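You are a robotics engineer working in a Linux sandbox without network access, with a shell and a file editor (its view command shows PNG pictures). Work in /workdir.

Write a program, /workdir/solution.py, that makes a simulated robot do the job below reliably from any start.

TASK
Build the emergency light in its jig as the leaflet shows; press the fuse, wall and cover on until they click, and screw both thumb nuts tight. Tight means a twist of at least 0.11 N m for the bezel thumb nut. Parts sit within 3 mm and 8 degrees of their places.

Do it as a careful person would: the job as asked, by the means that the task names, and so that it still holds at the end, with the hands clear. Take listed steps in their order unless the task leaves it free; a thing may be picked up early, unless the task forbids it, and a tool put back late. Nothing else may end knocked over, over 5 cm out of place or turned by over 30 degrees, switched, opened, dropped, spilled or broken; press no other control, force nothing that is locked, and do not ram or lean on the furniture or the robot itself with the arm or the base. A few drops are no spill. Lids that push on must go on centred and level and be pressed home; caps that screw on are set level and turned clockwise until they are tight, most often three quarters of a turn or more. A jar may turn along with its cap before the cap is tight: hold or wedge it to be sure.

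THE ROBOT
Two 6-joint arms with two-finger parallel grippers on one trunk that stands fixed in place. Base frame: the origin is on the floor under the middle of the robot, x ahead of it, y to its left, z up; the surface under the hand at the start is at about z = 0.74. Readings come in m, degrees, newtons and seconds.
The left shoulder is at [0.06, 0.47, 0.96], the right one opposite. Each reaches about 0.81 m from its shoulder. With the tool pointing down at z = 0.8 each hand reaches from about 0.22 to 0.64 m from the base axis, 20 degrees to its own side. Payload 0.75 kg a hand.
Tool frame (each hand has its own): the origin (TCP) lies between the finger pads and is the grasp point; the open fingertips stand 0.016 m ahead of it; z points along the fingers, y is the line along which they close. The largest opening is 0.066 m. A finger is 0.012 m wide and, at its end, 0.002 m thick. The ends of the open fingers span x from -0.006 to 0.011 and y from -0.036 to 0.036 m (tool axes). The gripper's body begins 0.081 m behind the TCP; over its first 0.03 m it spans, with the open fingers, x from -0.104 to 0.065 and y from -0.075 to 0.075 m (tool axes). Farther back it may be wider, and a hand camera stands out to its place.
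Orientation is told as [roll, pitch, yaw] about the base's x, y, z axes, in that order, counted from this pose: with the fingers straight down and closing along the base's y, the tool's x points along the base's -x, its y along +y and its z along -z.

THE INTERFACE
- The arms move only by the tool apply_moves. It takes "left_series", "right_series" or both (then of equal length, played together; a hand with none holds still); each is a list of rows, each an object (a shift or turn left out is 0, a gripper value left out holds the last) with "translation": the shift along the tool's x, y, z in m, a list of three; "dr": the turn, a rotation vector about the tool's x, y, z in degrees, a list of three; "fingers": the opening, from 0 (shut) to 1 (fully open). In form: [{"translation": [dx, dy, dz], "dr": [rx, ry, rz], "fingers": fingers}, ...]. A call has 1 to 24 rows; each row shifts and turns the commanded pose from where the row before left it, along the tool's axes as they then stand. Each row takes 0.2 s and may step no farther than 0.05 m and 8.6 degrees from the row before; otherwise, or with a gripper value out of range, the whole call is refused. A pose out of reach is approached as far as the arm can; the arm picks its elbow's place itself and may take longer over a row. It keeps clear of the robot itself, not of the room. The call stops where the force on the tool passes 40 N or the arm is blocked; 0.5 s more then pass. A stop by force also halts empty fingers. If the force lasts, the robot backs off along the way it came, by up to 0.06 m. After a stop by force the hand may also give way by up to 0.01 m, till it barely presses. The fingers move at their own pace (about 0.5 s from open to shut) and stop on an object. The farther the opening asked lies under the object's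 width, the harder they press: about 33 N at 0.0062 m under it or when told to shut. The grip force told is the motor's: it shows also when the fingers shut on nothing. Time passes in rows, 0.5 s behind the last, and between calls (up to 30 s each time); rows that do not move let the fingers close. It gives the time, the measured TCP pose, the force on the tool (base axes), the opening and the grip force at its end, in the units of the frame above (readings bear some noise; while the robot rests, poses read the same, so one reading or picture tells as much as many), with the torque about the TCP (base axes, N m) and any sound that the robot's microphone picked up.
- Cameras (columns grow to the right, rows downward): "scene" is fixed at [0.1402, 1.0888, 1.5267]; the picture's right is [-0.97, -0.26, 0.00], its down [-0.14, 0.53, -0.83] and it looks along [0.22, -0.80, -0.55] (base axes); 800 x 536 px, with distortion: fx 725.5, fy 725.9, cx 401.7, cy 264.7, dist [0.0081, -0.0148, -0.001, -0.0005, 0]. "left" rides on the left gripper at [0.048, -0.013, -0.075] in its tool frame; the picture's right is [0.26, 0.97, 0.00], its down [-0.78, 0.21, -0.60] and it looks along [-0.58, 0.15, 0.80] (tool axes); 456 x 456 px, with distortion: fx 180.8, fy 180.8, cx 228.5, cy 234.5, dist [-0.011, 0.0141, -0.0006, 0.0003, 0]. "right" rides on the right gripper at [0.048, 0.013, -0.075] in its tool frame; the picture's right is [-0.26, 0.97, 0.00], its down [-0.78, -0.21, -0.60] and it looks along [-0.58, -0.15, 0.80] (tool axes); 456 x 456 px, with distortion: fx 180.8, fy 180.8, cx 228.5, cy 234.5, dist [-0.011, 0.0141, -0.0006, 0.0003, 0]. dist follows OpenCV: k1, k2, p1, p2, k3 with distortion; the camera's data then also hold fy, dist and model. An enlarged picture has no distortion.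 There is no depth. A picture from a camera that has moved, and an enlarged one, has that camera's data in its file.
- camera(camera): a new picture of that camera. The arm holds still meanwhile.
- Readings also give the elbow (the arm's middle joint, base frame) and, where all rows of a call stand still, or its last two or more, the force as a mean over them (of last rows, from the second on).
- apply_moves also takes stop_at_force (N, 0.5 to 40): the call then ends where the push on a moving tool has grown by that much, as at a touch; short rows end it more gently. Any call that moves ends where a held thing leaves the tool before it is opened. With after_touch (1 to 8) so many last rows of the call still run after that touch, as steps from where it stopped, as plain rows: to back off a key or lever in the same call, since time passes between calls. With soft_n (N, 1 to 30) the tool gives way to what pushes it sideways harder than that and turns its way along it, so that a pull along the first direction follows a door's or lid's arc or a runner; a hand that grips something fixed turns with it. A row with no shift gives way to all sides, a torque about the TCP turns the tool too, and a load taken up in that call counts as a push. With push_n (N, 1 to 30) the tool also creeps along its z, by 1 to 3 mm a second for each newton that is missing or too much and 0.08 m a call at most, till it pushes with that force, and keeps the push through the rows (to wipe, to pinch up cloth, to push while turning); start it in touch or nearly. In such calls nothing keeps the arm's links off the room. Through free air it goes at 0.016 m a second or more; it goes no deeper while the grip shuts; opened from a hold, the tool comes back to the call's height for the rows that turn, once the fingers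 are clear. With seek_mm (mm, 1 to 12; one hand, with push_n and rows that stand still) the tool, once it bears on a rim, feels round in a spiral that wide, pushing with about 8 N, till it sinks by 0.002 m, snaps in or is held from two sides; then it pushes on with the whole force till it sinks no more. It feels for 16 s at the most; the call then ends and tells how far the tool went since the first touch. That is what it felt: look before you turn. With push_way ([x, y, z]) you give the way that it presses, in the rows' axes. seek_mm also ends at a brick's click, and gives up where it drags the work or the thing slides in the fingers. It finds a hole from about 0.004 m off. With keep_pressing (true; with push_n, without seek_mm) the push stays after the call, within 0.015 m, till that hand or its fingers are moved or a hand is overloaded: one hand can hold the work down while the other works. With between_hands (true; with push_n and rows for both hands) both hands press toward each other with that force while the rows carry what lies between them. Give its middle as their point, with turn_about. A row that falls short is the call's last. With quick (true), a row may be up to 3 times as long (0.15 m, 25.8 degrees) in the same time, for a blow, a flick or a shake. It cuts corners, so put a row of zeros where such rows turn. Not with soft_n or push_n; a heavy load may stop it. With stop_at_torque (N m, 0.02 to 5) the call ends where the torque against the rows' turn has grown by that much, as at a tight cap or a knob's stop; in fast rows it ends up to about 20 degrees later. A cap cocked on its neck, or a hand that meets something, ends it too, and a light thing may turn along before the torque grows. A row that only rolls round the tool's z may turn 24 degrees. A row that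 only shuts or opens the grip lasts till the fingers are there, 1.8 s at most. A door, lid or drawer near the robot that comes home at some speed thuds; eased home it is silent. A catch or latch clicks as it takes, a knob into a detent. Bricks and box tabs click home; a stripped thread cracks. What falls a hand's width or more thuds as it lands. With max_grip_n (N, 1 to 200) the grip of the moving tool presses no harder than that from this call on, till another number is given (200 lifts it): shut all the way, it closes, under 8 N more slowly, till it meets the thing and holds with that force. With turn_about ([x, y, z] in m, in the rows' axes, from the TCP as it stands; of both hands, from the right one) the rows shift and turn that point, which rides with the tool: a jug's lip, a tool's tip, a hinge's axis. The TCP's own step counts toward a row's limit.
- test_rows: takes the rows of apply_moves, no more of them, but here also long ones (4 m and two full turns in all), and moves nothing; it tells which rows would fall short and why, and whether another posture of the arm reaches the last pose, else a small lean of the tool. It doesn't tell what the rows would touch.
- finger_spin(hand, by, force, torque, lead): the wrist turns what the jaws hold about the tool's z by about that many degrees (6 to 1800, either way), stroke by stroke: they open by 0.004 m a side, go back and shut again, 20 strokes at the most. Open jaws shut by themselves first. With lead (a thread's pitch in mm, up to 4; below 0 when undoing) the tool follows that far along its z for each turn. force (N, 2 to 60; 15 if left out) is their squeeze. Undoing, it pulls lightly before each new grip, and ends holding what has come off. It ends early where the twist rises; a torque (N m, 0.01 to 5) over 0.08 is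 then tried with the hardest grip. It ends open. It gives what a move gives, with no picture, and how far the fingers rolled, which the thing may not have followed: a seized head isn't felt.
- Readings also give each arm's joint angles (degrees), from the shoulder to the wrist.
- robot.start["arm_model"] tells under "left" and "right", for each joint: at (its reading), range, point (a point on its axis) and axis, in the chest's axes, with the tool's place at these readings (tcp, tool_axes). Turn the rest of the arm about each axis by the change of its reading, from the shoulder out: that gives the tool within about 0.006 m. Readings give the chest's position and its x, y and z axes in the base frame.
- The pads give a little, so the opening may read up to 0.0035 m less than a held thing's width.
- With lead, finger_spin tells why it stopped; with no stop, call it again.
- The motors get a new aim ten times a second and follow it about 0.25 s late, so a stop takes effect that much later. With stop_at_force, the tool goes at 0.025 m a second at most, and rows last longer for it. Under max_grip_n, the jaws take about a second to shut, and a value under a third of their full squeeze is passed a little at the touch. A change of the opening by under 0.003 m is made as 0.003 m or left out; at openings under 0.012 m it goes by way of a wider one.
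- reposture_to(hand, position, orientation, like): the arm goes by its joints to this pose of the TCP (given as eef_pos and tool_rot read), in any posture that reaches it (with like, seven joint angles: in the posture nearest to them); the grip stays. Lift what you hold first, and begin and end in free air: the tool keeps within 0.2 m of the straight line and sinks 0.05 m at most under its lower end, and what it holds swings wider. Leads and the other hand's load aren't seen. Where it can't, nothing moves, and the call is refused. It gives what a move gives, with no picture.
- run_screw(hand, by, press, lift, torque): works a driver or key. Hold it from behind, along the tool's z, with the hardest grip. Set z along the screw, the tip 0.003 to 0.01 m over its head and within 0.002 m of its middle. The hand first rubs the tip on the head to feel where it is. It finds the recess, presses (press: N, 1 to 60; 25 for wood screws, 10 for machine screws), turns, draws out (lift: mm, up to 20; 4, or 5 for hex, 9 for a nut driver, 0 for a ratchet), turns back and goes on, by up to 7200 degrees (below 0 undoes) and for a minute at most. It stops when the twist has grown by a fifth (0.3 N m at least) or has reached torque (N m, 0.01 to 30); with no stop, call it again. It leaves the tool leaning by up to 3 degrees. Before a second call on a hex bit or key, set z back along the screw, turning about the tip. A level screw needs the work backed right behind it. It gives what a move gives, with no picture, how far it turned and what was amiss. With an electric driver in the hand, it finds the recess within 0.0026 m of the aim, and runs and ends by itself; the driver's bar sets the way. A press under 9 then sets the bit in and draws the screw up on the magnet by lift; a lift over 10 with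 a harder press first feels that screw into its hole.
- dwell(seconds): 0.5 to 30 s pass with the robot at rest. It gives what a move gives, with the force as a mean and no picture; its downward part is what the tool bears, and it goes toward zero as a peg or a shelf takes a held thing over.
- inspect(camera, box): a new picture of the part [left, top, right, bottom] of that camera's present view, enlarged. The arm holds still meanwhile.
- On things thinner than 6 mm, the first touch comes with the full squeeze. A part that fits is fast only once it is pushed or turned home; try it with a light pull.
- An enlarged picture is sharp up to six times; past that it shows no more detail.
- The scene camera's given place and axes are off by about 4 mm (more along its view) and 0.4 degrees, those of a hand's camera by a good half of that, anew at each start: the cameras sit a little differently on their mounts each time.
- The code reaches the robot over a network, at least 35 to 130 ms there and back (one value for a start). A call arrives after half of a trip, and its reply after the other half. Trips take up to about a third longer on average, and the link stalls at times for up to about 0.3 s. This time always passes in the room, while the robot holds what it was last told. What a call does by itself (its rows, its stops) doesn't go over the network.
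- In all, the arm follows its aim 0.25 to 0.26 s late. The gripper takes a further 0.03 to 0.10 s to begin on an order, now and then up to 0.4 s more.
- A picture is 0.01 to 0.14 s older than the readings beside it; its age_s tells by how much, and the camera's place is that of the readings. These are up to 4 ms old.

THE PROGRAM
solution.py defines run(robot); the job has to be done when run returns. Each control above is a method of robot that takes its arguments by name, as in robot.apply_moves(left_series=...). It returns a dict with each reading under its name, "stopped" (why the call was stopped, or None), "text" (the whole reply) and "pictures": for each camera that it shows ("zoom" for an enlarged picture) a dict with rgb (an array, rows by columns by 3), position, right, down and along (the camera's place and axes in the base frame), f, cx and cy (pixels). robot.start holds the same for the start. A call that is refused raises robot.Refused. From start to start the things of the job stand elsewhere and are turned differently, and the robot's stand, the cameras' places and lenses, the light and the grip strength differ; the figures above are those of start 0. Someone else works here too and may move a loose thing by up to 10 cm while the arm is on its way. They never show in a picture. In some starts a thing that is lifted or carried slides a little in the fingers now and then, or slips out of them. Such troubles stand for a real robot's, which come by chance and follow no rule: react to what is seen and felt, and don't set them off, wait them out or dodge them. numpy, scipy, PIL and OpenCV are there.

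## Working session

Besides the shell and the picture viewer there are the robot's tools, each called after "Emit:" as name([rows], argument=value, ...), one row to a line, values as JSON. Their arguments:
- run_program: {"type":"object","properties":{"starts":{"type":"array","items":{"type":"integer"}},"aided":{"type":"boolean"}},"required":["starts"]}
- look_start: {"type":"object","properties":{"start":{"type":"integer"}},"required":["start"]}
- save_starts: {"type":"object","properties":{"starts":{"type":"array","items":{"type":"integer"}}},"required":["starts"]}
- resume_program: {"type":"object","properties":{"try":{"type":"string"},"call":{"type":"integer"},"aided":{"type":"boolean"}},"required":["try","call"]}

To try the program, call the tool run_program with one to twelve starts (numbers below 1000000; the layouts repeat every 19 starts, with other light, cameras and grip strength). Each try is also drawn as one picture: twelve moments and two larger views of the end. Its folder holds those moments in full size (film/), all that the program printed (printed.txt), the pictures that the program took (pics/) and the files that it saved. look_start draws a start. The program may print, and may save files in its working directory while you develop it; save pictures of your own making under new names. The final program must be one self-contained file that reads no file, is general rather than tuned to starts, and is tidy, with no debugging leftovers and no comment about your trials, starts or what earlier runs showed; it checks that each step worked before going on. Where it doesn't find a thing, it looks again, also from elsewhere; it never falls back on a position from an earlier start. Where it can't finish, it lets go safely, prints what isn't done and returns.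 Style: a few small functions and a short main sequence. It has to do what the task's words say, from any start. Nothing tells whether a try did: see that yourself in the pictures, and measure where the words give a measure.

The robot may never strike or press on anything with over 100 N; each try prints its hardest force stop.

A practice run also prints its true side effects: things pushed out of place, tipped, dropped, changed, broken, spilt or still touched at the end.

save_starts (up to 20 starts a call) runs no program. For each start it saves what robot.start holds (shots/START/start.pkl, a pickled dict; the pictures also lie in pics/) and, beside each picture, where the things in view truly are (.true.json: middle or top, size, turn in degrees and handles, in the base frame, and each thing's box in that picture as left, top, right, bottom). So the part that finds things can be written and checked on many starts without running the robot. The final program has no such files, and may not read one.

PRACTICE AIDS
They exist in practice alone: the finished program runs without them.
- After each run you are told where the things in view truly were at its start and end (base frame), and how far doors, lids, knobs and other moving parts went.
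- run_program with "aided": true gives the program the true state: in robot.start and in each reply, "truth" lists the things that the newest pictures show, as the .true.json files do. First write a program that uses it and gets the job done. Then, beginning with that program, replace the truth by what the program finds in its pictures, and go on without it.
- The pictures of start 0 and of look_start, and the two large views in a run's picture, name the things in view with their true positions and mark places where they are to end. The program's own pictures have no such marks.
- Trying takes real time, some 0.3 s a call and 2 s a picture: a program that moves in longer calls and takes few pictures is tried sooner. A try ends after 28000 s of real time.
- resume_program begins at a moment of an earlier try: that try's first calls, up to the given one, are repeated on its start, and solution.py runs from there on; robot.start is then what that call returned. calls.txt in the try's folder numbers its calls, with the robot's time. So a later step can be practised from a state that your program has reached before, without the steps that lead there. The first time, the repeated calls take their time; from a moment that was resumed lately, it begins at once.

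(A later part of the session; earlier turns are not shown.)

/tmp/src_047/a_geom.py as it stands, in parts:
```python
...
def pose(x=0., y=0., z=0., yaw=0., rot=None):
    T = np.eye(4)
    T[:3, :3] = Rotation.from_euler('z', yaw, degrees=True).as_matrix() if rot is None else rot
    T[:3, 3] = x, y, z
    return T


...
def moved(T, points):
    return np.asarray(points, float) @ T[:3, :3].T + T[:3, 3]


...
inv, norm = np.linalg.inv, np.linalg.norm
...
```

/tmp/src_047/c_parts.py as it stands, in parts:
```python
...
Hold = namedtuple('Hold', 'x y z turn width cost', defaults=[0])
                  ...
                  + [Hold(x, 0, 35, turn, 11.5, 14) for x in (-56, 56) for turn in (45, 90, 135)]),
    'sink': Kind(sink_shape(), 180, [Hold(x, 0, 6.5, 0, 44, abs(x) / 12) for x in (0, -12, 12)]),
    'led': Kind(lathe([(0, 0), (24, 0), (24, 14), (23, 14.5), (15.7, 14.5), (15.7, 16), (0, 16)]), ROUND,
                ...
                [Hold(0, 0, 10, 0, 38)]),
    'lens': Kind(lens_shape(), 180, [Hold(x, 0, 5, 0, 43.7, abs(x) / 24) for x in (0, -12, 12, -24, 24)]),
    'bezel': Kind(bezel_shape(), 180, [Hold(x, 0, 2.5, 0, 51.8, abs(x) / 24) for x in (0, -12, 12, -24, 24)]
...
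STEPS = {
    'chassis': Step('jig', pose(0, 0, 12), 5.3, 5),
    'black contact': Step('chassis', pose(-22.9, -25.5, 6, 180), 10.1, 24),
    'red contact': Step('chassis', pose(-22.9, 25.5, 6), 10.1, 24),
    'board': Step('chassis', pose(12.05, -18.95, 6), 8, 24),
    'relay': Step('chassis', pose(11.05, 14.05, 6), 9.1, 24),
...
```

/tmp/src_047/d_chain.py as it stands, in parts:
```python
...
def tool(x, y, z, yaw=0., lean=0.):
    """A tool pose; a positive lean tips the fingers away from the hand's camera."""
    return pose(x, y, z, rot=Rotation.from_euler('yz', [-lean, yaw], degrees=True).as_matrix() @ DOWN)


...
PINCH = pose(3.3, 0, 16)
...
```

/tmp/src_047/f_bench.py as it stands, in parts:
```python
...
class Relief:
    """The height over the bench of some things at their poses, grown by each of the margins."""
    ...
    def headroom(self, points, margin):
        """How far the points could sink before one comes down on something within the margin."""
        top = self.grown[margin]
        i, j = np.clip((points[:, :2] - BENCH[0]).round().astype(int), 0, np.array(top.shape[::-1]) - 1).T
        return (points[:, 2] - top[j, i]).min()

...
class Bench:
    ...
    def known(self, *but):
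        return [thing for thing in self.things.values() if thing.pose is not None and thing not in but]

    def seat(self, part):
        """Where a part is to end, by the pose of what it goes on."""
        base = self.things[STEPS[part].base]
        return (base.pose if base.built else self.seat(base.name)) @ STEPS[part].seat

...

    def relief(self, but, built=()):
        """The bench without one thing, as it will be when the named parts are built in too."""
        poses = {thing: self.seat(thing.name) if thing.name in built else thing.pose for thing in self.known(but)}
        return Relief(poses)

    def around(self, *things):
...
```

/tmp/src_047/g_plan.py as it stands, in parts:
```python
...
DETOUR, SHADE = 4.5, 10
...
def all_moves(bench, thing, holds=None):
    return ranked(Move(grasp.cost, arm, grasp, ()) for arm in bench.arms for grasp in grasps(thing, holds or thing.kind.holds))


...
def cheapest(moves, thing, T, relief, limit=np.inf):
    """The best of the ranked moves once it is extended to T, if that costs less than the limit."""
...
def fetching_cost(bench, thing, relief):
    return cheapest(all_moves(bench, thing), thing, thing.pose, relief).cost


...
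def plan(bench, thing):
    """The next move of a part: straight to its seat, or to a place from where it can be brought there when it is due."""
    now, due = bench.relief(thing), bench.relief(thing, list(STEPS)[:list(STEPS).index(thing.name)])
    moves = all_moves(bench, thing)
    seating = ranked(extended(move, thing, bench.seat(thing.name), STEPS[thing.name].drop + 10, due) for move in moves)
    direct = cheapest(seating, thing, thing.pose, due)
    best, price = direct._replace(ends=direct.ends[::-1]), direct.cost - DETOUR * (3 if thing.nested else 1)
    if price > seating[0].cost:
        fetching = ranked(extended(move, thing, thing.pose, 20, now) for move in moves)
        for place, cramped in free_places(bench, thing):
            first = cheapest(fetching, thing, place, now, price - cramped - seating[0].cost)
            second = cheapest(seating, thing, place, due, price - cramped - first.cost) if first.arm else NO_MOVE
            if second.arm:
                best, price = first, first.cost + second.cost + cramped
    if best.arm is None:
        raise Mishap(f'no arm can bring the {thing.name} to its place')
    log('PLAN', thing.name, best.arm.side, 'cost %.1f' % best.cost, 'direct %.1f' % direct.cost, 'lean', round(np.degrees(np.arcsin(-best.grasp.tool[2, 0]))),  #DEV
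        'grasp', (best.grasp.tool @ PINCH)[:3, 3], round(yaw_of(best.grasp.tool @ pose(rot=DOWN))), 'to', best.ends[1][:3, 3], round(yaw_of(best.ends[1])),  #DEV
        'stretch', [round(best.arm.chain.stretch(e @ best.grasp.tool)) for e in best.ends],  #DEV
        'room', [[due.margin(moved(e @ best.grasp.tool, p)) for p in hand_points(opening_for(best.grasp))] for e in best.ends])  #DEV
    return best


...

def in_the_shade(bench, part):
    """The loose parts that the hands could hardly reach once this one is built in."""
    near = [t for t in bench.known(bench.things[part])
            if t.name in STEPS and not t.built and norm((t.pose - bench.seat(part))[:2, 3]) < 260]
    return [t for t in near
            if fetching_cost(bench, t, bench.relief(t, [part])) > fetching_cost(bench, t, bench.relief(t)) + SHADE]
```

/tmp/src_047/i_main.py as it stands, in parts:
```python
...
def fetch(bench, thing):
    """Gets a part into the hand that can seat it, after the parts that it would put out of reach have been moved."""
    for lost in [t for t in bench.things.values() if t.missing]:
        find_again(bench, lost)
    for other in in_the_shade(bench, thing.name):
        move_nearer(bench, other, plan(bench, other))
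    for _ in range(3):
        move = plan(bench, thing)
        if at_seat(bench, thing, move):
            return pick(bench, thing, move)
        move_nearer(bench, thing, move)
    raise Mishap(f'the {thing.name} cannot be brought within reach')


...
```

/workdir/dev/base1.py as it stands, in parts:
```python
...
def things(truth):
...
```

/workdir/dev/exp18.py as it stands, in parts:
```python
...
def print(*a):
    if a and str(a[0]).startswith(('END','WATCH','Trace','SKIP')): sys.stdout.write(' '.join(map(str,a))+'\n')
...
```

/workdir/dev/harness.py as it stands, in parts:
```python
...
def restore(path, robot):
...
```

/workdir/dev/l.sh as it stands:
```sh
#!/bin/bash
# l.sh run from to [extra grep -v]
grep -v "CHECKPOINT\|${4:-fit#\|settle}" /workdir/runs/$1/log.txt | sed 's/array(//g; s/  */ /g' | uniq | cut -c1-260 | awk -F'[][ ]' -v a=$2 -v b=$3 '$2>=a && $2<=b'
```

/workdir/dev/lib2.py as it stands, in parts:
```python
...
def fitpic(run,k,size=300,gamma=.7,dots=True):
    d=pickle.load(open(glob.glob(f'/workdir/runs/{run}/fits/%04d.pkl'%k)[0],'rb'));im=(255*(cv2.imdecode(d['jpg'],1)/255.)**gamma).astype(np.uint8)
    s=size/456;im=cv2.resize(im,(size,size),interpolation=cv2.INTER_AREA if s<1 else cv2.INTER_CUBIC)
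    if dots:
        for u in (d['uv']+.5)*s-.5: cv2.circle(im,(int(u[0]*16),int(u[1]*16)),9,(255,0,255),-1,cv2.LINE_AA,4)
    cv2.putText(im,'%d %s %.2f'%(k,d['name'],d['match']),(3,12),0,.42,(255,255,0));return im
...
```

```bash
cd /workdir; f() { dev/l.sh $1 $2 $3 'truth' | grep -v "settle\|  held\| held \[" | cut -c1-190; echo; }; f 047_start58 326 342; f 047_start61 104 135 ; f 047_start62 95 116 | grep -v "fit#.* chassis m=0.[0-4]"; f 047_start62 436 452; f 047_start63 386 399 | grep "PLAN\|locate"
```

```text
[326 529] at [-0.03 -1.6 31.06 -0.13 0.29 -0.22] [0.8, 0.6, 7.7]
[327 533] at [ 9.39 0.72 22.32 1.24 -1.82 -0.11] [-13.2, -14.0, 21.4]
[327 533] ROCK2
[327 533] at [ 9.39 0.72 22.32 1.24 -1.82 -0.11] [-13.2, -14.0, 21.4]
[328 538] at [ 5.58 -4.88 23.33 -0.1 -0.19 -0.65] [9.0, 8.1, 8.8]
[329 539] at [ 5.88 -5.09 23.12 -0.1 -0.19 -0.55] [5.5, 4.9, 8.2]
[330 540] at [ 6.33 -5.19 22.84 -0.01 -0.28 -0.41] [11.4, 10.8, 13.1]
[330 540] INSERT socket 22.838772854780018 attempt 0
[334 545] fit#149 work m=0.56 n=697 d=[ 0.17 0.21 0.36 -0.04 0.02 -0.36]
[334 545] fit#150 seated socket m=0.59 n=451 d=[ 3.16 -1.87 23.56 3.47 6.05 1.48]
[334 545] seated [(0.5, [-0.18, 0.58, -0.11, 0.14, -0.17, -0.35])), (0.49, [-0.16, -0.07, -0.51, -1.06, -0.37, -0.95])), (0.59, [ 3.16, -1.87, 23.56, 3.47, 6.05, 1.48]))]
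[334 545] RESULT socket [ 3.16 -1.87 23.56 3.47 6.05 1.48] False
[334 545] MISHAP the socket does not sit in its place
[339 552] fit#151 work m=0.50 n=749 d=[ 0.37 0.06 2.12 -0.13 0.74 -0.03]
[339 552] fit#152 seated socket m=0.67 n=437 d=[-0.13 -0.04 25.29 3.4 11.7 0.02]
[339 552] seated [(0.38, [-0.27, -0.1 , -0.1 , -0.31, -0.41, 0.46])), (0.46, [ 0.33, -0.47, 0.5 , 3.49, 0.45, -1.13])), (0.67, [-0.13, -0.04, 25.29, 3.4 , 11.7 , 0.02]))]
[339 552] RESULT socket [-0.13 -0.04 25.29 3.4 11.7 0.02] False
[342 560] fit#153 work m=0.63 n=524 d=[-0.72 -0.89 1.91 -0.06 0.8 0.26]
[342 560] fit#154 seated socket m=0.78 n=359 d=[-0.71 -1.7 25.13 3.27 15.99 1.21]
[342 560] seated [(0.18, [-0.22, -0.51, 0.2 , 0.25, -0.17, -0.07])), (0.32, [ 0.51, 0.54, -3.36, -1.94, 0.56, -1.42])), (0.78, [-0.71, -1.7 , 25.13, 3.27, 15.99, 1.21]))]
[342 560] RESULT socket [-0.71 -1.7 25.13 3.27 15.99 1.21] False
[342 560] PLAN socket right cost 2.5 direct 2.5 lean 30 grasp [ 0. 0. 27.] 0 to [478.36 -47.22 780.67] 0 stretch [558, 525] room [[8, 8], [4, 8]]

[104 158] fit#59 work m=0.75 n=477 d=[ 0.13 0.27 -0.45 0.11 0.33 0.73]
[104 158] fit#60 held chassis m=0.57 n=867 d=[-1.05 -0.03 -1.47 -0.08 3.69 -0.14]
[106 160] fit#61 work m=0.77 n=591 d=[ 0.04 0.03 -0.01 0.02 0.03 -0.13]
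[106 160] fit#62 held chassis m=0.58 n=875 d=[-0. 0.02 -0.09 -0. 0.14 0. ]
[108 166] at [-0.26 -1.63 2.63 -0.39 -0.3 0.06] [4.8, -6.8, -3.9]
[109 168] at [ 0.23 -3.3 2.1 -0.48 -0.1 0.08] [3.6, -5.4, -2.1]
[109 168] ROCK2
[109 168] at [ 0.23 -3.3 2.1 -0.48 -0.1 0.08] [3.6, -5.4, -2.1]
[110 174] at [-0.3 -0.92 1.9 -0.17 0.07 0.21] [0.8, -0.1, 5.9]
[111 175] at [-0.2 -0.82 1.9 -0.17 0.07 0.21] [7.1, -7.4, 10.0]
[112 176] at [-0.29 -0.79 1.84 -0.27 0.07 0.22] [-0.3, -0.8, 12.0]
[112 176] INSERT chassis 1.8438609827794608 attempt 0
[116 180] fit#63 work m=0.60 n=1367 d=[ 0.16 -0.03 0.54 -0.01 0.04 -0.2 ]
[116 180] fit#64 seated chassis m=0.59 n=1082 d=[ 1.83 -0.08 2.56 -0.25 -2.48 0.38]
[116 180] seated [(0.44, [ 1.41, -0.12, 0.77, -0.35, 0.3 , 0.26])), (0.59, [ 1.83, -0.08, 2.56, -0.25, -2.48, 0.38])), (0.6, [ 1.96, -0.07, 2.44, -0.27, -2.64, 0.38]))]
[116 180] RESULT chassis [ 1.83 -0.08 2.56 -0.25 -2.48 0.38] False
[116 180] MISHAP the chassis does not sit in its place
[121 187] fit#65 work m=0.63 n=913 d=[-0.38 -0.3 0.33 -0.01 0. -0.08]
[121 187] fit#66 seated chassis m=0.61 n=1101 d=[ 1.74 -0.05 2.08 -0.17 -1.98 0.62]
[121 187] seated [(0.45, [ 0.96, 0.13, 0.84, 0.04, -0.25, 0.62])), (0.61, [ 1.74, -0.05, 2.08, -0.17, -1.98, 0.62])), (0.61, [ 1.93, 0.04, 1.81, -0.05, -2.22, 0.5 ]))]
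[121 187] RESULT chassis [ 1.74 -0.05 2.08 -0.17 -1.98 0.62] False
[124 195] fit#67 work m=0.59 n=1274 d=[-0.17 0.62 0.21 0.03 -0.02 -0.37]
[124 195] fit#68 seated chassis m=0.61 n=1358 d=[ 1.74 0.12 2.43 -0.51 -2.3 0.55]
[124 195] seated [(0.42, [ 0.13, 0.08, 0.49, -0.71, 0.65, 0.69])), (0.61, [ 1.74, 0.12, 2.43, -0.51, -2.3 , 0.55])), (0.62, [ 1.81, 0.1 , 2.45, -0.58, -2.43, 0.54]))]
[124 195] RESULT chassis [ 1.74 0.12 2.43 -0.51 -2.3 0.55] False
[124 195] PLAN chassis right cost 1.1 direct 1.1 lean 15 grasp [-17. 0. 19.79] 180 to [424.24 -27.94 752.21] -90 stretch [554, 546] room [[8, 8], [8, 8]]
[126 205] fit#69 chassis m=0.62 n=1201 d=[-0.44 0.36 0.16 0.05 0.05 -0.1 ]
[128 207] fit#70 chassis m=0.70 n=1316 d=[ 0.48 -0.5 -0.07 -0.03 0.04 -0.08]
[129 209] down 54 [-1.13 -0.77 -1.57 -0.43 0.36 0.13]
[133 212] fit#71 chassis m=0.75 n=1380 d=[ 0.12 0.33 -0.08 0.03 -0.01 -0.02]
[134 214] gripped chassis gap 35.9 width 36 slip [-0.73 0.23 -0.14 -0.02 0.01 0.04] 33.4

[95 149] fit#60 chassis m=0.55 n=1233 d=[-0.1 0.39 -0. -0.08 -0.07 0.02]
[99 154] down 58.4 [ 0.59 1.36 1.78 0.12 0.12 -0.29]
[103 157] gripped chassis gap 4.6 width 40.4 slip [-0.4 0.6 1. 0.57 0.28 -0.71] 30.6
[103 157] MISHAP the fingers missed the chassis
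[112 166] fit#64 chassis m=0.58 n=1458 d=[ 1.12 0.97 1.77 -0.02 -0.06 -0.91]
[112 166] fit#65 chassis m=0.55 n=969 d=[-0.26 -0.1 0.06 -0.12 0.02 0.1 ]
[112 166] locate chassis [(0.58, 0.57, 350.0, 333.0, 744.0), (0.25, 0.18, 346.0, 373.0, 742.0), (0.25, 0.16, 352.0, 295.0, 742.0)]
[112 166] PLAN chassis left cost 1.3 direct 1.3 lean 10 grasp [-28.15 0. 18.37] 90 to [479.3 22.53 752. ] -90 stretch [279, 570] room [[8, 8], [8, 8]]
[114 176] fit#70 chassis m=0.55 n=1170 d=[ 0.6 0.26 -0.15 -0.06 -0.08 -0.01]
[116 179] fit#71 chassis m=0.56 n=1271 d=[-0.38 0.23 0.16 -0.05 -0.02 0.01]

[436 728] fit#188 work m=0.71 n=311 d=[ 0.41 -0.59 0.49 -0.04 -0.15 -0.29]
[436 728] fit#189 held left led m=0.78 n=490 d=[ 0.38 0.12 -0.13 0.17 -0.68 0.01]
[437 734] at [-0.19 0.61 1.83 -0.2 -0.38 0. ] [17.0, -14.8, -1.3]
[437 734] ROCK
[437 734] at [-0.19 0.61 1.83 -0.2 -0.38 0. ] [17.0, -14.8, -1.3]
[438 739] at [ 0.11 0.48 0.58 0.13 -0.1 0.09] [3.5, -3.0, 7.0]
[438 739] INSERT left led 0.5814762438255912 attempt 0
[442 743] fit#190 work m=0.63 n=421 d=[-0.07 0.06 0.03 0. -0.03 0.05]
[442 743] fit#191 seated left led m=0.81 n=473 d=[-0.26 -0.3 -0.22 -3.85 8.11 -0.09]
[442 743] seated [(0.58, [ 0.58, 0.14, -0.13, -0.83, 2.23, -0.02])), (0.76, [ 0.38, 0.08, -0.84, -3.13, 6.87, -0.09])), (0.81, [-0.26, -0.3 , -0.22, -3.85, 8.11, -0.09]))]
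[442 743] RESULT left led [-0.26 -0.3 -0.22 -3.85 8.11 -0.09] False
[442 743] MISHAP the left led does not sit in its place
[447 750] fit#192 work m=0.69 n=376 d=[-0.13 0.68 0.47 -0.08 0.03 0.13]
[447 750] fit#193 seated left led m=0.83 n=370 d=[-1.04 -0.35 -0.16 -3.63 7.25 -0.38]
[447 750] seated [(0.69, [ 0.24, 0.16, -0.32, -0.73, 1.14, -0.03])), (0.73, [ 0.3 , 0.22, -1.38, -2. , 2.44, 0.02])), (0.83, [-1.04, -0.35, -0.16, -3.63, 7.25, -0.38]))]
[447 750] RESULT left led [-1.04 -0.35 -0.16 -3.63 7.25 -0.38] False
[450 758] fit#194 work m=0.70 n=611 d=[-1.12 -0.8 0.24 0.33 0.24 0.62]
[450 758] fit#195 seated left led m=0.85 n=335 d=[-1.63 -0.6 0.56 -4.05 7.64 -0.53]
[450 758] seated [(0.61, [-0.06, 0.13, 0.55, -0.47, 1.69, 0. ])), (0.74, [-0.19, -0.42, 1.31, -1.78, 4.03, -0.07])), (0.85, [-1.63, -0.6 , 0.56, -4.05, 7.64, -0.53]))]
[450 758] RESULT left led [-1.63 -0.6 0.56 -4.05 7.64 -0.53] False
[450 758] PLAN left led left cost 2.7 direct 2.7 lean 20 grasp [0. 0. 8.21] 0 to [477.56 43.84 841.43] -74 stretch [574, 543] room [[4, 8], [4, 8]]

[398 649] locate sink [(0.79, 0.67, 308.0, 208.0, 742.0), (0.49, 0.27, 308.0, 166.0, 742.0), (0.33, 0.14, 302.0, 243.0, 742.0)]
[398 649] PLAN sink left cost 2.5 direct 2.5 lean 25 grasp [0. 0. 8.61] 0 to [425.85 -34.26 825.68] -90 stretch [304, 559] room [[8, 8], [4, 8]]
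```

```bash
cd /workdir; export OMP_NUM_THREADS=1 OPENBLAS_NUM_THREADS=1; python3 - <<'EOF'
def sub(p,a,b):
    s=open(p).read(); assert s.count(a)==1,(p,a,s.count(a)); open(p,'w').write(s.replace(a,b))
s=open('src/g_plan.py').read()
a=s.index('def in_the_shade')
s=s[:a]+'''def in_the_shade(bench):
    """The loose parts that the hands could hardly reach once all that comes before them is built in."""
    near = [t for t in bench.known() if t.name in STEPS and not t.built and norm((t.pose - bench.seat(t.name))[:2, 3]) < 260]
    return [t for t in near
            if fetching_cost(bench, t, bench.relief(t, due=True)) > fetching_cost(bench, t, bench.relief(t)) + SHADE]
'''
open('src/g_plan.py','w').write(s)
sub('src/g_plan.py',"now, due = bench.relief(thing), bench.relief(thing, list(STEPS)[:list(STEPS).index(thing.name)])","now, due = bench.relief(thing), bench.relief(thing, due=True)")
sub('src/f_bench.py','''    def relief(self, but, built=()):
        """The bench without one thing, as it will be when the named parts are built in too."""
        poses = {thing: self.seat(thing.name) if thing.name in built else thing.pose for thing in self.known(but)}
        return Relief(poses)
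''','''    def relief(self, but, due=False):
        """The bench without one thing, as it is now or as it will be when that part is due."""
        earlier = list(takewhile(lambda name: name != but.name, STEPS)) if due else []
        return Relief({thing: self.seat(thing.name) if thing.name in earlier else thing.pose for thing in self.known(but)})
''')
sub('src/i_main.py','''    """Gets a part into the hand that can seat it, after the parts that it would put out of reach have been moved."""''','''    """Gets a part into the hand that can seat it, after the parts that the work would put out of reach have been moved."""''')
sub('src/i_main.py',"in_the_shade(bench, thing.name)","in_the_shade(bench)")
sub('src/c_parts.py',"[Hold(x, 0, 6.5, 0, 44, abs(x) / 12) for x in (0, -12, 12)]","[Hold(x, 0, 6.5, 0, 44, (x / 12) ** 2) for x in (0, -12, 12, -22, 22, -32, 32)]")
sub('src/c_parts.py',"[Hold(x, 0, 5, 0, 43.7, abs(x) / 24) for x in (0, -12, 12, -24, 24)]","[Hold(x, 0, 5, 0, 43.7, (x / 20) ** 2) for x in (0, -12, 12, -24, 24, -34, 34)]")
EOF
cat > /tmp/t50.py <<'EOF'
exec(open('/workdir/dev/lib2.py').read())
QUIET=True
rng=np.random.default_rng(1)
def load(run):
    b,_,_=restore('/workdir/runs/%s/ck_after_find_the_parts.pkl'%run,None)
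    return b
b=load('047_start66'); s=b.things['sink']; s.pose=pose(606,-42,740,-27)
m=cheapest(all_moves(b,s),s,s.pose,b.relief(s)); print('66:',m.cost,m.arm and m.arm.side,m.arm and (m.grasp.tool@PINCH)[:3,3],m.arm and np.degrees(np.arcsin(-m.grasp.tool[2,0])))
for st in map(int,sys.argv[1].split(',')):
    b=load('047_start%d'%st); t=time.time(); shade=[x.name for x in in_the_shade(b)]; out=[]
    t=time.time()-t
    for n in ('sink','lens','bezel','left cup','right cup','left led','right led'):
        s=b.things[n]; home=s.pose; rel=b.relief(s,due=n not in shade); bad=tot=0
        for a in range(0,360,45):
            s.pose=pose(65*np.cos(np.radians(a)),65*np.sin(np.radians(a)))@home
            foot=moved(s.pose,s.corners*[1,1,0])+[0,0,5]
            if foot[:,0].min()<262 or b.relief(s).headroom(foot,8)<0: continue
            tot+=1; bad+=np.isinf(fetching_cost(b,s,rel))
        s.pose=home; out.append('%s %d/%d'%(n,bad,tot))
    print(st,shade,'%.1fs'%t,out,flush=True)
EOF
(timeout 560 python3 /tmp/t50.py 57,58,59,60,61,62 > /tmp/o1.txt 2>&1 &  timeout 560 python3 /tmp/t50.py 63,64,65,66,67,68 > /tmp/o2.txt 2>&1; wait); cat /tmp/o1.txt /tmp/o2.txt
```

```text
66: 12.245522586060748 left [32.    0.   10.04] 45.00000000000001
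57 [] 4.7s ['sink 0/2', 'lens 0/3', 'bezel 0/5', 'left cup 1/2', 'right cup 0/2', 'left led 0/6', 'right led 0/4']
58 [] 6.0s ['sink 0/2', 'lens 0/0', 'bezel 0/5', 'left cup 0/1', 'right cup 0/1', 'left led 0/4', 'right led 0/5']
59 [] 6.3s ['sink 0/0', 'lens 0/1', 'bezel 0/6', 'left cup 0/1', 'right cup 0/2', 'left led 0/4', 'right led 0/5']
60 [] 5.5s ['sink 0/1', 'lens 0/0', 'bezel 0/5', 'left cup 0/2', 'right cup 0/3', 'left led 0/5', 'right led 0/2']
61 ['lens'] 3.4s ['sink 0/1', 'lens 0/3', 'bezel 0/5', 'left cup 0/3', 'right cup 0/4', 'left led 0/6', 'right led 0/7']
62 [] 3.6s ['sink 0/0', 'lens 0/4', 'bezel 0/5', 'left cup 1/2', 'right cup 0/4', 'left led 0/4', 'right led 0/3']
66: 12.245522586060748 left [32.    0.   10.04] 45.00000000000001
63 [] 6.0s ['sink 0/1', 'lens 0/0', 'bezel 0/5', 'left cup 0/1', 'right cup 0/0', 'left led 0/5', 'right led 0/4']
64 [] 4.2s ['sink 0/5', 'lens 0/2', 'bezel 0/5', 'left cup 1/4', 'right cup 0/2', 'left led 0/5', 'right led 0/5']
65 ['left cup'] 6.5s ['sink 0/6', 'lens 0/5', 'bezel 0/5', 'left cup 1/3', 'right cup 0/3', 'left led 0/5', 'right led 0/5']
66 ['sink'] 6.6s ['sink 0/2', 'lens 0/3', 'bezel 0/6', 'left cup 0/6', 'right cup 0/3', 'left led 0/4', 'right led 0/4']
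67 [] 6.5s ['sink 0/2', 'lens 0/0', 'bezel 0/5', 'left cup 0/4', 'right cup 0/5', 'left led 0/6', 'right led 0/6']
68 [] 4.6s ['sink 0/1', 'lens 0/0', 'bezel 0/5', 'left cup 0/2', 'right cup 0/1', 'left led 0/3', 'right led 0/5']
```

```bash
cd /workdir; export OMP_NUM_THREADS=1 OPENBLAS_NUM_THREADS=1; cat > /tmp/t51.py <<'EOF'
exec(open('/workdir/dev/lib2.py').read())
QUIET=True
for run in sys.argv[1].split(','):
    b,_,_=restore('/workdir/runs/%s/ck_after_find_the_parts.pkl'%run,None)
    out=[]
    for t in b.known():
        if t.name in STEPS:
            now,due=fetching_cost(b,t,b.relief(t)),fetching_cost(b,t,b.relief(t,due=True))
            if due>now+.5 or due>5: out.append('%s (%d,%d) %.1f>%.1f'%(t.name,*t.pose[:2,3],now,due))
    print(run,b.things['jig'].pose[:2,3].round(),out,flush=True)
EOF
(timeout 560 python3 /tmp/t51.py 047_start57,047_start58,047_start59,047_start60,047_start61,047_start62,047_start63,047_start64 > /tmp/o1.txt 2>&1 &  timeout 560 python3 /tmp/t51.py 047_start65,047_start66,047_start67,047_start68,043_start50,043_start52,043_start54,043_start55 > /tmp/o2.txt 2>&1; wait); cat /tmp/o1.txt /tmp/o2.txt; grep -h "PLAN left cup\|PLAN right cup" runs/047_start{57,62,64,65}/log.txt | sed 's/  */ /g' | cut -c1-190
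```

```text
047_start57 [479.  16.] ['left cup (580,-43) 1.8>2.6']
047_start58 [479.  20.] ['left cup (492,158) 0.3>0.9']
047_start59 [424. -30.] []
047_start60 [426.  23.] []
047_start61 [424. -28.] ['lens (543,24) 1.5>inf']
047_start62 [479.  23.] ['left cup (605,71) 1.9>2.4']
047_start63 [426. -34.] []
047_start64 [468. -34.] ['left cup (587,-46) 2.1>7.2']
047_start65 [523.  20.] ['left cup (644,61) 3.8>inf']
047_start66 [472. -32.] ['sink (595,15) 3.6>inf']
047_start67 [421.  20.] ['right cup (515,23) 0.9>5.1']
047_start68 [423. -29.] []
043_start50 [428. -34.] []
043_start52 [425.  21.] ['right cup (531,52) 0.7>1.6']
043_start54 [ 423. -130.] ['lens (547,-84) 5.5>6.2']
043_start55 [475.  17.] []
[484 810] PLAN left cup right cost 3.0 direct 3.0 lean 35 grasp [ 0. 0. 12.87] 0 to [479.41 37.33 842. ] 61 stretch [561, 545] room [[4, 8], [8, 8]]
[509 856] PLAN right cup left cost 2.0 direct 2.0 lean 25 grasp [ 0. 0. 12.11] 0 to [478.99 -4.36 841.37] -75 stretch [412, 562] room [[8, 8], [4, 8]]
[506 850] PLAN left cup left cost 2.9 direct 2.9 lean 35 grasp [ 0. 0. 12.87] 0 to [478.75 43.26 841.33] -74 stretch [568, 501] room [[8, 8], [8, 8]]
[531 889] PLAN right cup left cost 1.8 direct 1.8 lean 25 grasp [ 0. 0. 12.11] 0 to [479.67 3.07 842.26] -75 stretch [410, 558] room [[8, 8], [4, 8]]
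[512 872] PLAN left cup right cost 7.5 direct 7.5 lean 35 grasp [ 0. 0. 12.87] 0 to [468.35 -13.71 841.8 ] 59 stretch [585, 500] room [[8, 4], [8, 8]]
[536 909] PLAN right cup left cost 3.6 direct 3.6 lean 30 grasp [ 0. 0. 12.5] 0 to [468.58 -54.47 841.49] -75 stretch [425, 576] room [[8, 8], [4, 8]]
[298 476] PLAN left cup left cost 4.8 direct inf lean 45 grasp [ 0. 0. 13.54] 0 to [418. -56. 742.] -75 stretch [568, 499] room [[2, 0], [8, 8]]
[515 823] PLAN left cup left cost 1.8 direct 1.8 lean 25 grasp [ 0. 0. 12.11] 0 to [522.9 40.54 841.42] -74 stretch [550, 565] room [[8, 8], [8, 8]]
[537 861] PLAN right cup left cost 3.6 direct 3.6 lean 30 grasp [ 0. 0. 12.5] 0 to [523.26 0.56 841.87] -74 stretch [435, 577] room [[8, 8], [4, 8]]
```

```bash
cd /workdir; export OMP_NUM_THREADS=1 OPENBLAS_NUM_THREADS=1; grep -h "fit#.*capacitor" runs/047_start57/log.txt | cut -c1-70; grep -h "fit#.* led" runs/047_start57/log.txt | cut -c1-70 | head -12; ls pics | head -50 | tr '\n' ' '
```

```text
[253 411]   fit#118 capacitor m=0.91 n=312 d=[ 0.33  4.13  0.09 -0.02 
[255 413]   fit#119 capacitor m=0.93 n=496 d=[ 0.05  0.08  0.26  0.01 
[260 418]   fit#120 capacitor m=0.93 n=496 d=[-0.1  -0.07  0.   -0.01 
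[264 423]   fit#122 held capacitor m=0.88 n=261 d=[ 0.15 -0.05  0.13  
[266 425]   fit#124 held capacitor m=0.88 n=392 d=[ 0.06  0.06  0.01  
[273 437]   fit#126 seated capacitor m=0.88 n=423 d=[-0.13  0.09  0.15
[93 111]   fit#45 left led m=0.73 n=118 d=[ 1.32 -1.3  -1.4  -0.01  0.
[93 111]   fit#46 left led m=0.65 n=214 d=[-0.79  1.46  0.32  0.05  0.
[93 111]   fit#47 left led m=0.66 n=137 d=[ 1.81  2.35 -3.44 -0.04  0.
[93 111]   fit#48 left led m=0.70 n=128 d=[ 0.19  0.43 -1.49 -0.01  0.
[93 111]   fit#49 left led m=0.28 n=185 d=[ 2.09 -0.36  0.33 -0.02  0.
[93 111]   fit#50 left led m=0.29 n=100 d=[-0.07  1.65 -0.41  0.02 -0.
[93 111]   fit#51 right led m=0.66 n=137 d=[ 1.81  2.35 -3.44 -0.04  0
[93 111]   fit#52 right led m=0.70 n=128 d=[ 0.19  0.43 -1.49 -0.01  0
[93 111]   fit#53 right led m=0.28 n=185 d=[ 2.09 -0.36  0.33 -0.02  0
[93 111]   fit#54 right led m=0.29 n=100 d=[-0.07  1.65 -0.41  0.02 -0
[93 111]   fit#55 right led m=0.29 n=94 d=[ 1.    0.52 -0.05  0.01  0.
[440 742]   fit#181 left led m=0.86 n=363 d=[ 1.5  -0.06  0.36 -0.05 -
```

```bash
cd /workdir; export OMP_NUM_THREADS=1 OPENBLAS_NUM_THREADS=1; cat > /tmp/t52.py <<'EOF'
exec(open('/workdir/dev/lib2.py').read())
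from PIL import Image
ims=[fitpic('047_start57',k,340,.7,False) for k in (118,119,124,126,181,182)]
Image.fromarray(np.vstack([np.hstack(ims[:3]),np.hstack(ims[3:])])).save('/tmp/a.png')
EOF
python3 /tmp/t52.py; ls /workdir/pics | head; ls /tmp/*.png | head -30; ls runs | head -12
```

```text
/tmp/a.png
/tmp/b.png
/tmp/c.png
/tmp/d.png
/tmp/m0.png
/tmp/m12.png
/tmp/m18.png
/tmp/m6.png
002_start11
003_start11
004_start10
004_start13
004_start15
004_start17
004_start2
004_start7
005_start2
006_start1
006_start4
007_start0
```

View /tmp/a.png

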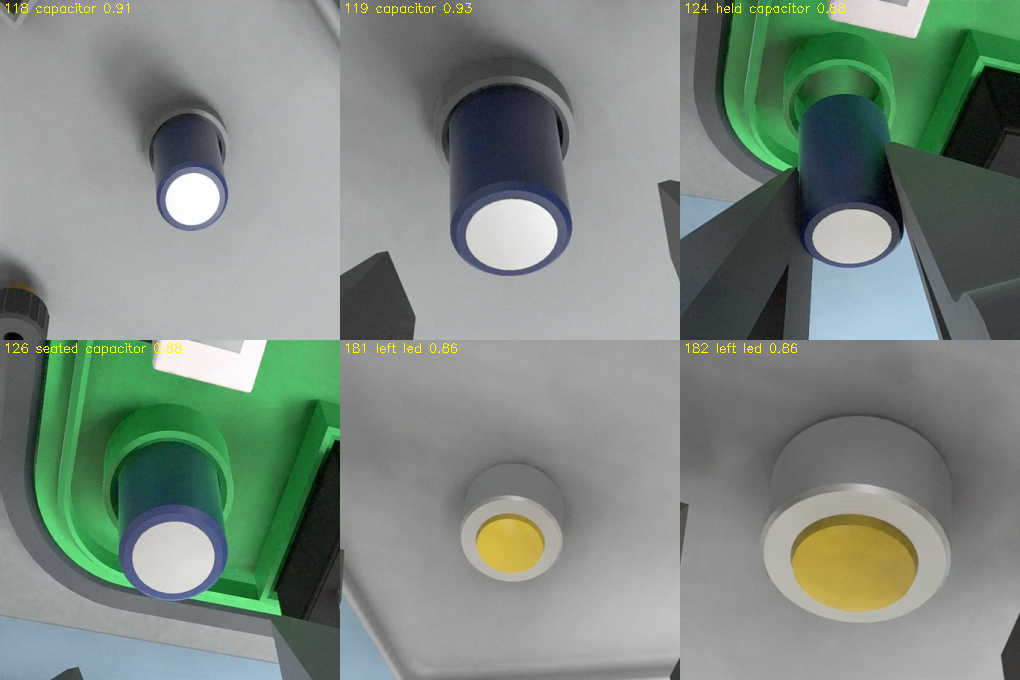

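```bash
cd /workdir && ls src dev && wc -l src/*.py && cat src/g_plan.py
```

```text
dev:
an1.py
an10.py
an11.py
an12.py
an13.py
an14.py
an15.py
an16.py
an17.py
an18.py
an19.py
an2.pkl
an2.py
an3.py
an4.py
an5.py
an6.py
an7.py
an8.py
an9.py
base0.py
base1.py
bundle.py
exp1.py
exp10.py
exp11.py
exp12.py
exp13.py
exp14.py
exp15.py
exp16.py
exp17.py
exp18.py
exp19.py
exp2.py
exp20.py
exp21.py
exp22.py
exp23.py
exp24.py
exp25.py
exp26.py
exp27.py
exp28.py
exp3.py
exp4.py
exp5.py
exp6.py
exp7.py
exp8.py
exp9.py
final.sh
fing.py
handobs.pkl
handobs.py
harness.py
jigs.py
l.sh
layouts.pkl
leaf.py
lib.py
lib2.py
mk.sh
mont.py
params.pkl
partviews.py
pm.py
refine.py
t1.py
t10.py
t11.py
t2.py
t3.py
t5.py
t6.py
t7.py
t8.py
t9.py
tr.sh
v.py
v2.py
whole.py

src:
a_geom.py
b_vision.py
c_parts.py
d_chain.py
e_arm.py
f_bench.py
g_plan.py
h_work.py
i_main.py
  128 src/a_geom.py
  252 src/b_vision.py
  174 src/c_parts.py
  132 src/d_chain.py
  218 src/e_arm.py
  336 src/f_bench.py
  131 src/g_plan.py
  248 src/h_work.py
  125 src/i_main.py
 1744 total


# ---------------------------------------------------------------- choosing arm and grasp

Grasp = namedtuple('Grasp', 'tool width cost')
Move = namedtuple('Move', 'cost arm grasp ends')
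NO_MOVE = Move(np.inf, None, None, ())
DETOUR, SHADE = 4.5, 10


def opening_for(grasp):
    return min(max(grasp.width + 8, 13), 66)


def grasps(thing, holds):
    """The tool poses (part's axes) that hold the part and keep it off the gripper's body and camera."""
    for x, y, z, turn, width, cost in holds:
        for flip in (0,) if thing.kind.period == ROUND else (0, 180):
            for lean in range(-30, 51, 5):
                G = tool(x, y, z + 5 * np.sin(np.radians(abs(lean))), turn + flip, lean) @ inv(PINCH)
                P = moved(inv(G), thing.corners)
                if P[:, 2].min() > -76 and norm(P - (48, 0, -75), axis=1).min() > 24:
                    yield Grasp(G, width, cost + ((lean - 10) / 20) ** 2)


def ranked(moves):
    return sorted(moves, key=lambda move: move.cost)


def all_moves(bench, thing, holds=None):
    return ranked(Move(grasp.cost, arm, grasp, ()) for arm in bench.arms for grasp in grasps(thing, holds or thing.kind.holds))


def strain(arm, T, opening, rise, relief):
    """How awkward it is for the arm to come down to T from that much higher; more so where it has been blocked before."""
    stretch = max(arm.chain.stretch(T), arm.chain.stretch(raised(T, rise)))
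    if stretch > REACH:
        return np.inf
    fingers, back = (relief.margin(moved(T, points)) for points in hand_points(opening))
    if not fingers or back < 4:
        return np.inf
    q = arm.chain.posture(T)
    spare = np.minimum(q - arm.offsets - arm.chain.limits[:, 0], arm.chain.limits[:, 1] - q + arm.offsets)
    if (spare < (10, 2, 10, 70, 10, 10)).any() or q[4] < 18:
        return np.inf
    blocked = sum(norm(gap_between(T, balk) / (2, 2, 2, 1, 1, 1)) < 18 for balk in arm.balks)
    return max(stretch - 565, 0) / 15 + 5 / fingers ** 1.5 + 3 * (back < 8) + (q[5] / 130) ** 2 + 3 / spare[1] + 8 * blocked


def extended(move, thing, T, rise, relief):
    """The move with one more end: the part at T or turned so that it looks the same."""
    ends = [T @ pose(yaw=turn) for turn in range(0, 360, thing.kind.period)]
    costs = [strain(move.arm, end @ move.grasp.tool, opening_for(move.grasp), rise, relief) for end in ends]
    return move._replace(cost=move.cost + min(costs), ends=move.ends + (ends[np.argmin(costs)],))


def cheapest(moves, thing, T, relief, limit=np.inf):
    """The best of the ranked moves once it is extended to T, if that costs less than the limit."""
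    best = NO_MOVE
    for move in takewhile(lambda move: move.cost < min(best.cost, limit), moves):
        move = extended(move, thing, T, 20, relief)
        best = move if move.cost < min(best.cost, limit) else best
    return best


def fetching_cost(bench, thing, relief):
    return cheapest(all_moves(bench, thing), thing, thing.pose, relief).cost


def free_places(bench, thing):
    """Bare places where the part could be put down, well spread, each with a cost for how cramped it is."""
    survey = Survey([view for arm, y in zip(bench.arms, (70, -70)) for view, _, _ in bench.survey(arm, [(350, y)])])
    if not thing.nested:
        survey.erase(thing.points(), bare=True)
    room, low, high = survey.room(), thing.corners.min(0), thing.corners.max(0)
    foot = np.mgrid[low[0]:high[0]:13j, low[1]:high[1]:7j, 0:1].reshape(3, -1).T
    spots, places = np.mgrid[280:480:6, -290:291:6].reshape(2, -1).T, []
    for yaw in range(0, thing.kind.period, 30):
        P = spots[:, None] + moved(pose(yaw=yaw), foot)[:, :2]
        margins = room[tuple((P - BENCH[0]).astype(int).T[::-1])].min(0) * (P[..., 0].min(1) > 275)
        while margins.max() > 6:
            spot = spots[np.argmax(np.minimum(margins, 16) - abs(spots[:, 1]) / 300)]
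            places.append((pose(*spot, TABLE + 2, yaw), max(13 - margins.max(), 0) / 2))
            margins[norm(spots - spot, axis=1) < 32] = 0
    return places


def plan(bench, thing):
    """The next move of a part: straight to its seat, or to a place from where it can be brought there when it is due."""
    now, due = bench.relief(thing), bench.relief(thing, due=True)
    moves = all_moves(bench, thing)
    seating = ranked(extended(move, thing, bench.seat(thing.name), STEPS[thing.name].drop + 10, due) for move in moves)
    direct = cheapest(seating, thing, thing.pose, due)
    best, price = direct._replace(ends=direct.ends[::-1]), direct.cost - DETOUR * (3 if thing.nested else 1)
    if price > seating[0].cost:
        fetching = ranked(extended(move, thing, thing.pose, 20, now) for move in moves)
        for place, cramped in free_places(bench, thing):
            first = cheapest(fetching, thing, place, now, price - cramped - seating[0].cost)
            second = cheapest(seating, thing, place, due, price - cramped - first.cost) if first.arm else NO_MOVE
            if second.arm:
                best, price = first, first.cost + second.cost + cramped
    if best.arm is None:
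        raise Mishap(f'no arm can bring the {thing.name} to its place')
    log('PLAN', thing.name, best.arm.side, 'cost %.1f' % best.cost, 'direct %.1f' % direct.cost, 'lean', round(np.degrees(np.arcsin(-best.grasp.tool[2, 0]))),  #DEV
        'grasp', (best.grasp.tool @ PINCH)[:3, 3], round(yaw_of(best.grasp.tool @ pose(rot=DOWN))), 'to', best.ends[1][:3, 3], round(yaw_of(best.ends[1])),  #DEV
        'stretch', [round(best.arm.chain.stretch(e @ best.grasp.tool)) for e in best.ends],  #DEV
        'room', [[due.margin(moved(e @ best.grasp.tool, p)) for p in hand_points(opening_for(best.grasp))] for e in best.ends])  #DEV
    return best


def plan_strokes(bench, nut):
    """The arm and grasp that turn a nut in the longest strokes, and the nut's poses at both ends of a stroke."""
    relief, best = bench.relief(nut), NO_MOVE
    for move in all_moves(bench, nut):
        middle = pose(*nut.pose[:3, 3], move.arm.chain.bearing(nut.pose[:3, 3]))
        for half in (60, 45, 30, 20):
            if move.cost + 150 / half < best.cost:
                turned = [middle @ pose(yaw=turn) for turn in (half, -half, 0)]
                worst = max(strain(move.arm, T @ move.grasp.tool, opening_for(move.grasp), 20, relief) for T in turned)
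                best = min(best, move._replace(cost=move.cost + 150 / half + worst, ends=turned[:2]), key=lambda m: m.cost)
    if best.arm is None:
        raise Mishap(f'no arm can turn the {nut.name}')
    log('STROKES', nut.name, best.arm.side, 'cost %.1f' % best.cost, 'lean', round(np.degrees(np.arcsin(-best.grasp.tool[2, 0]))), yaw_of(inv(best.ends[1]) @ best.ends[0]))  #DEV
    return best


def in_the_shade(bench):
    """The loose parts that the hands could hardly reach once all that comes before them is built in."""
    near = [t for t in bench.known() if t.name in STEPS and not t.built and norm((t.pose - bench.seat(t.name))[:2, 3]) < 260]
    return [t for t in near
            if fetching_cost(bench, t, bench.relief(t, due=True)) > fetching_cost(bench, t, bench.relief(t)) + SHADE]
```

```bash
cd /workdir && cat src/i_main.py
```

```text
# ---------------------------------------------------------------- the job

def move_nearer(bench, thing, move):
    pick(bench, thing, move)
    set_down(bench, move)


def at_seat(bench, thing, move):
    return norm((move.ends[1] - bench.seat(thing.name))[:3, 3]) < 15


def fetch(bench, thing):
    """Gets a part into the hand that can seat it, after the parts that the work would put out of reach have been moved."""
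    for lost in [t for t in bench.things.values() if t.missing]:
        find_again(bench, lost)
    for other in in_the_shade(bench):
        move_nearer(bench, other, plan(bench, other))
    for _ in range(3):
        move = plan(bench, thing)
        if at_seat(bench, thing, move):
            return pick(bench, thing, move)
        move_nearer(bench, thing, move)
    raise Mishap(f'the {thing.name} cannot be brought within reach')


def in_place(off, proud=0.):
    """Whether a part is near enough to its seat, if it may stand that much higher."""
    return off is not None and norm([*off[:2], max(off[2] - proud, 0)]) < 2.4 and norm(off[3:]) < 5.5


def sits_well(bench, arm, thing, afresh=False):
    """Looks whether a part sits in its place; one that clicks is pressed until it does."""
    off = look_at_seated(bench, arm, thing, afresh)
    for _ in range(3):
        if thing.name in PRESSES and not thing.clicked and in_place(off, 4):
            off = look_at_seated(bench, press_home(bench, thing), thing)
    log('RESULT', thing.name, off, thing.clicked)  #DEV
    if thing.name in PRESSES:
        return thing.clicked or (in_place(off) and off[2] < 0.5)
    return in_place(off)


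def second_look(bench, thing):
    """Whether a part that has been put in sits well after all, as seen from one arm or the other."""
    thing.missing = True
    for arm in sorted(bench.arms, key=lambda arm: arm is not thing.move.arm):
        bench.view_of(arm, thing.points().mean(0), 150)
        if sits_well(bench, arm, thing, afresh=True):
            thing.missing = False
            return True
    return False


def fit_part(bench, thing):
    """Takes a part from wherever it is, in a hand, askew in its seat or on the bench, to its seat."""
    for arm in bench.arms:
        if arm.held and not (arm.held is thing and at_seat(bench, thing, thing.move)):
            set_down(bench, arm.held.move)
    if thing.built and second_look(bench, thing):
        return
    if all(arm.held is None for arm in bench.arms):
        fetch(bench, thing)
    checkpoint('held ' + thing.name, bench)  #DEV
    insert(bench, thing.move)
    if not sits_well(bench, thing.move.arm, thing):
        raise Mishap(f'the {thing.name} does not sit in its place')


def tighten(bench, nut):
    if nut.missing or not nut.built:
        fit_part(bench, nut)
    screw_down(bench, nut)


def back_off(bench):
    """After a mishap: notes what has been dropped, frees the empty fingers and lifts the hands."""
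    for arm in bench.arms:
        thing = arm.held
        if thing and arm.gap < thing.move.grasp.width / 3:
            thing.pose, arm.held = arm.tcp @ thing.in_hand, None
            thing.built = norm((thing.pose - bench.seat(thing.name))[:2, 3]) < 15
            print(thing.lost('the {} has slipped out of the fingers'))
            log('DROPPED', thing.name, thing.pose[:3, 3])  #DEV
        with suppress(Mishap):
            if not arm.held:
                arm.release()
            if arm.tcp[2, 3] < 950:
                arm.line(raised(arm.tcp, 40), 12, touching=True)


def persist(bench, step, *things):
    """Tries a step again and again; tells whether it came off."""
    for _ in range(8):
        try:
            step(bench, *things)
            return True
        except Mishap as trouble:
            print(trouble)
            log('MISHAP', trouble)  #DEV
            back_off(bench)
    return False


def clear_away(bench):
    """Puts back what a hand still holds, and takes both hands off the work."""
    for arm in bench.arms:
        if arm.held:
            arm.held.send_back()
            set_down(bench, arm.held.move)
    for arm in bench.arms:
        bench.cross(arm, parking(arm))


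def run(robot):
    bench = Bench(robot)
    steps = [('find the jig', learn_arms), ('find the parts', take_stock)]
    steps += [(f'fit the {name}', fit_part, bench.things[name]) for name in STEPS]
    steps += [(f'tighten the {name}', tighten, bench.things[name]) for name in ('left nut', 'right nut')]
    while steps and persist(bench, *steps[0][1:]):
        checkpoint('after ' + steps[0][0], bench)  #DEV
        steps.pop(0)
    persist(bench, clear_away)
    print('Not done: ' + ', '.join(step[0] for step in steps) if steps else 'The light is built.')
```

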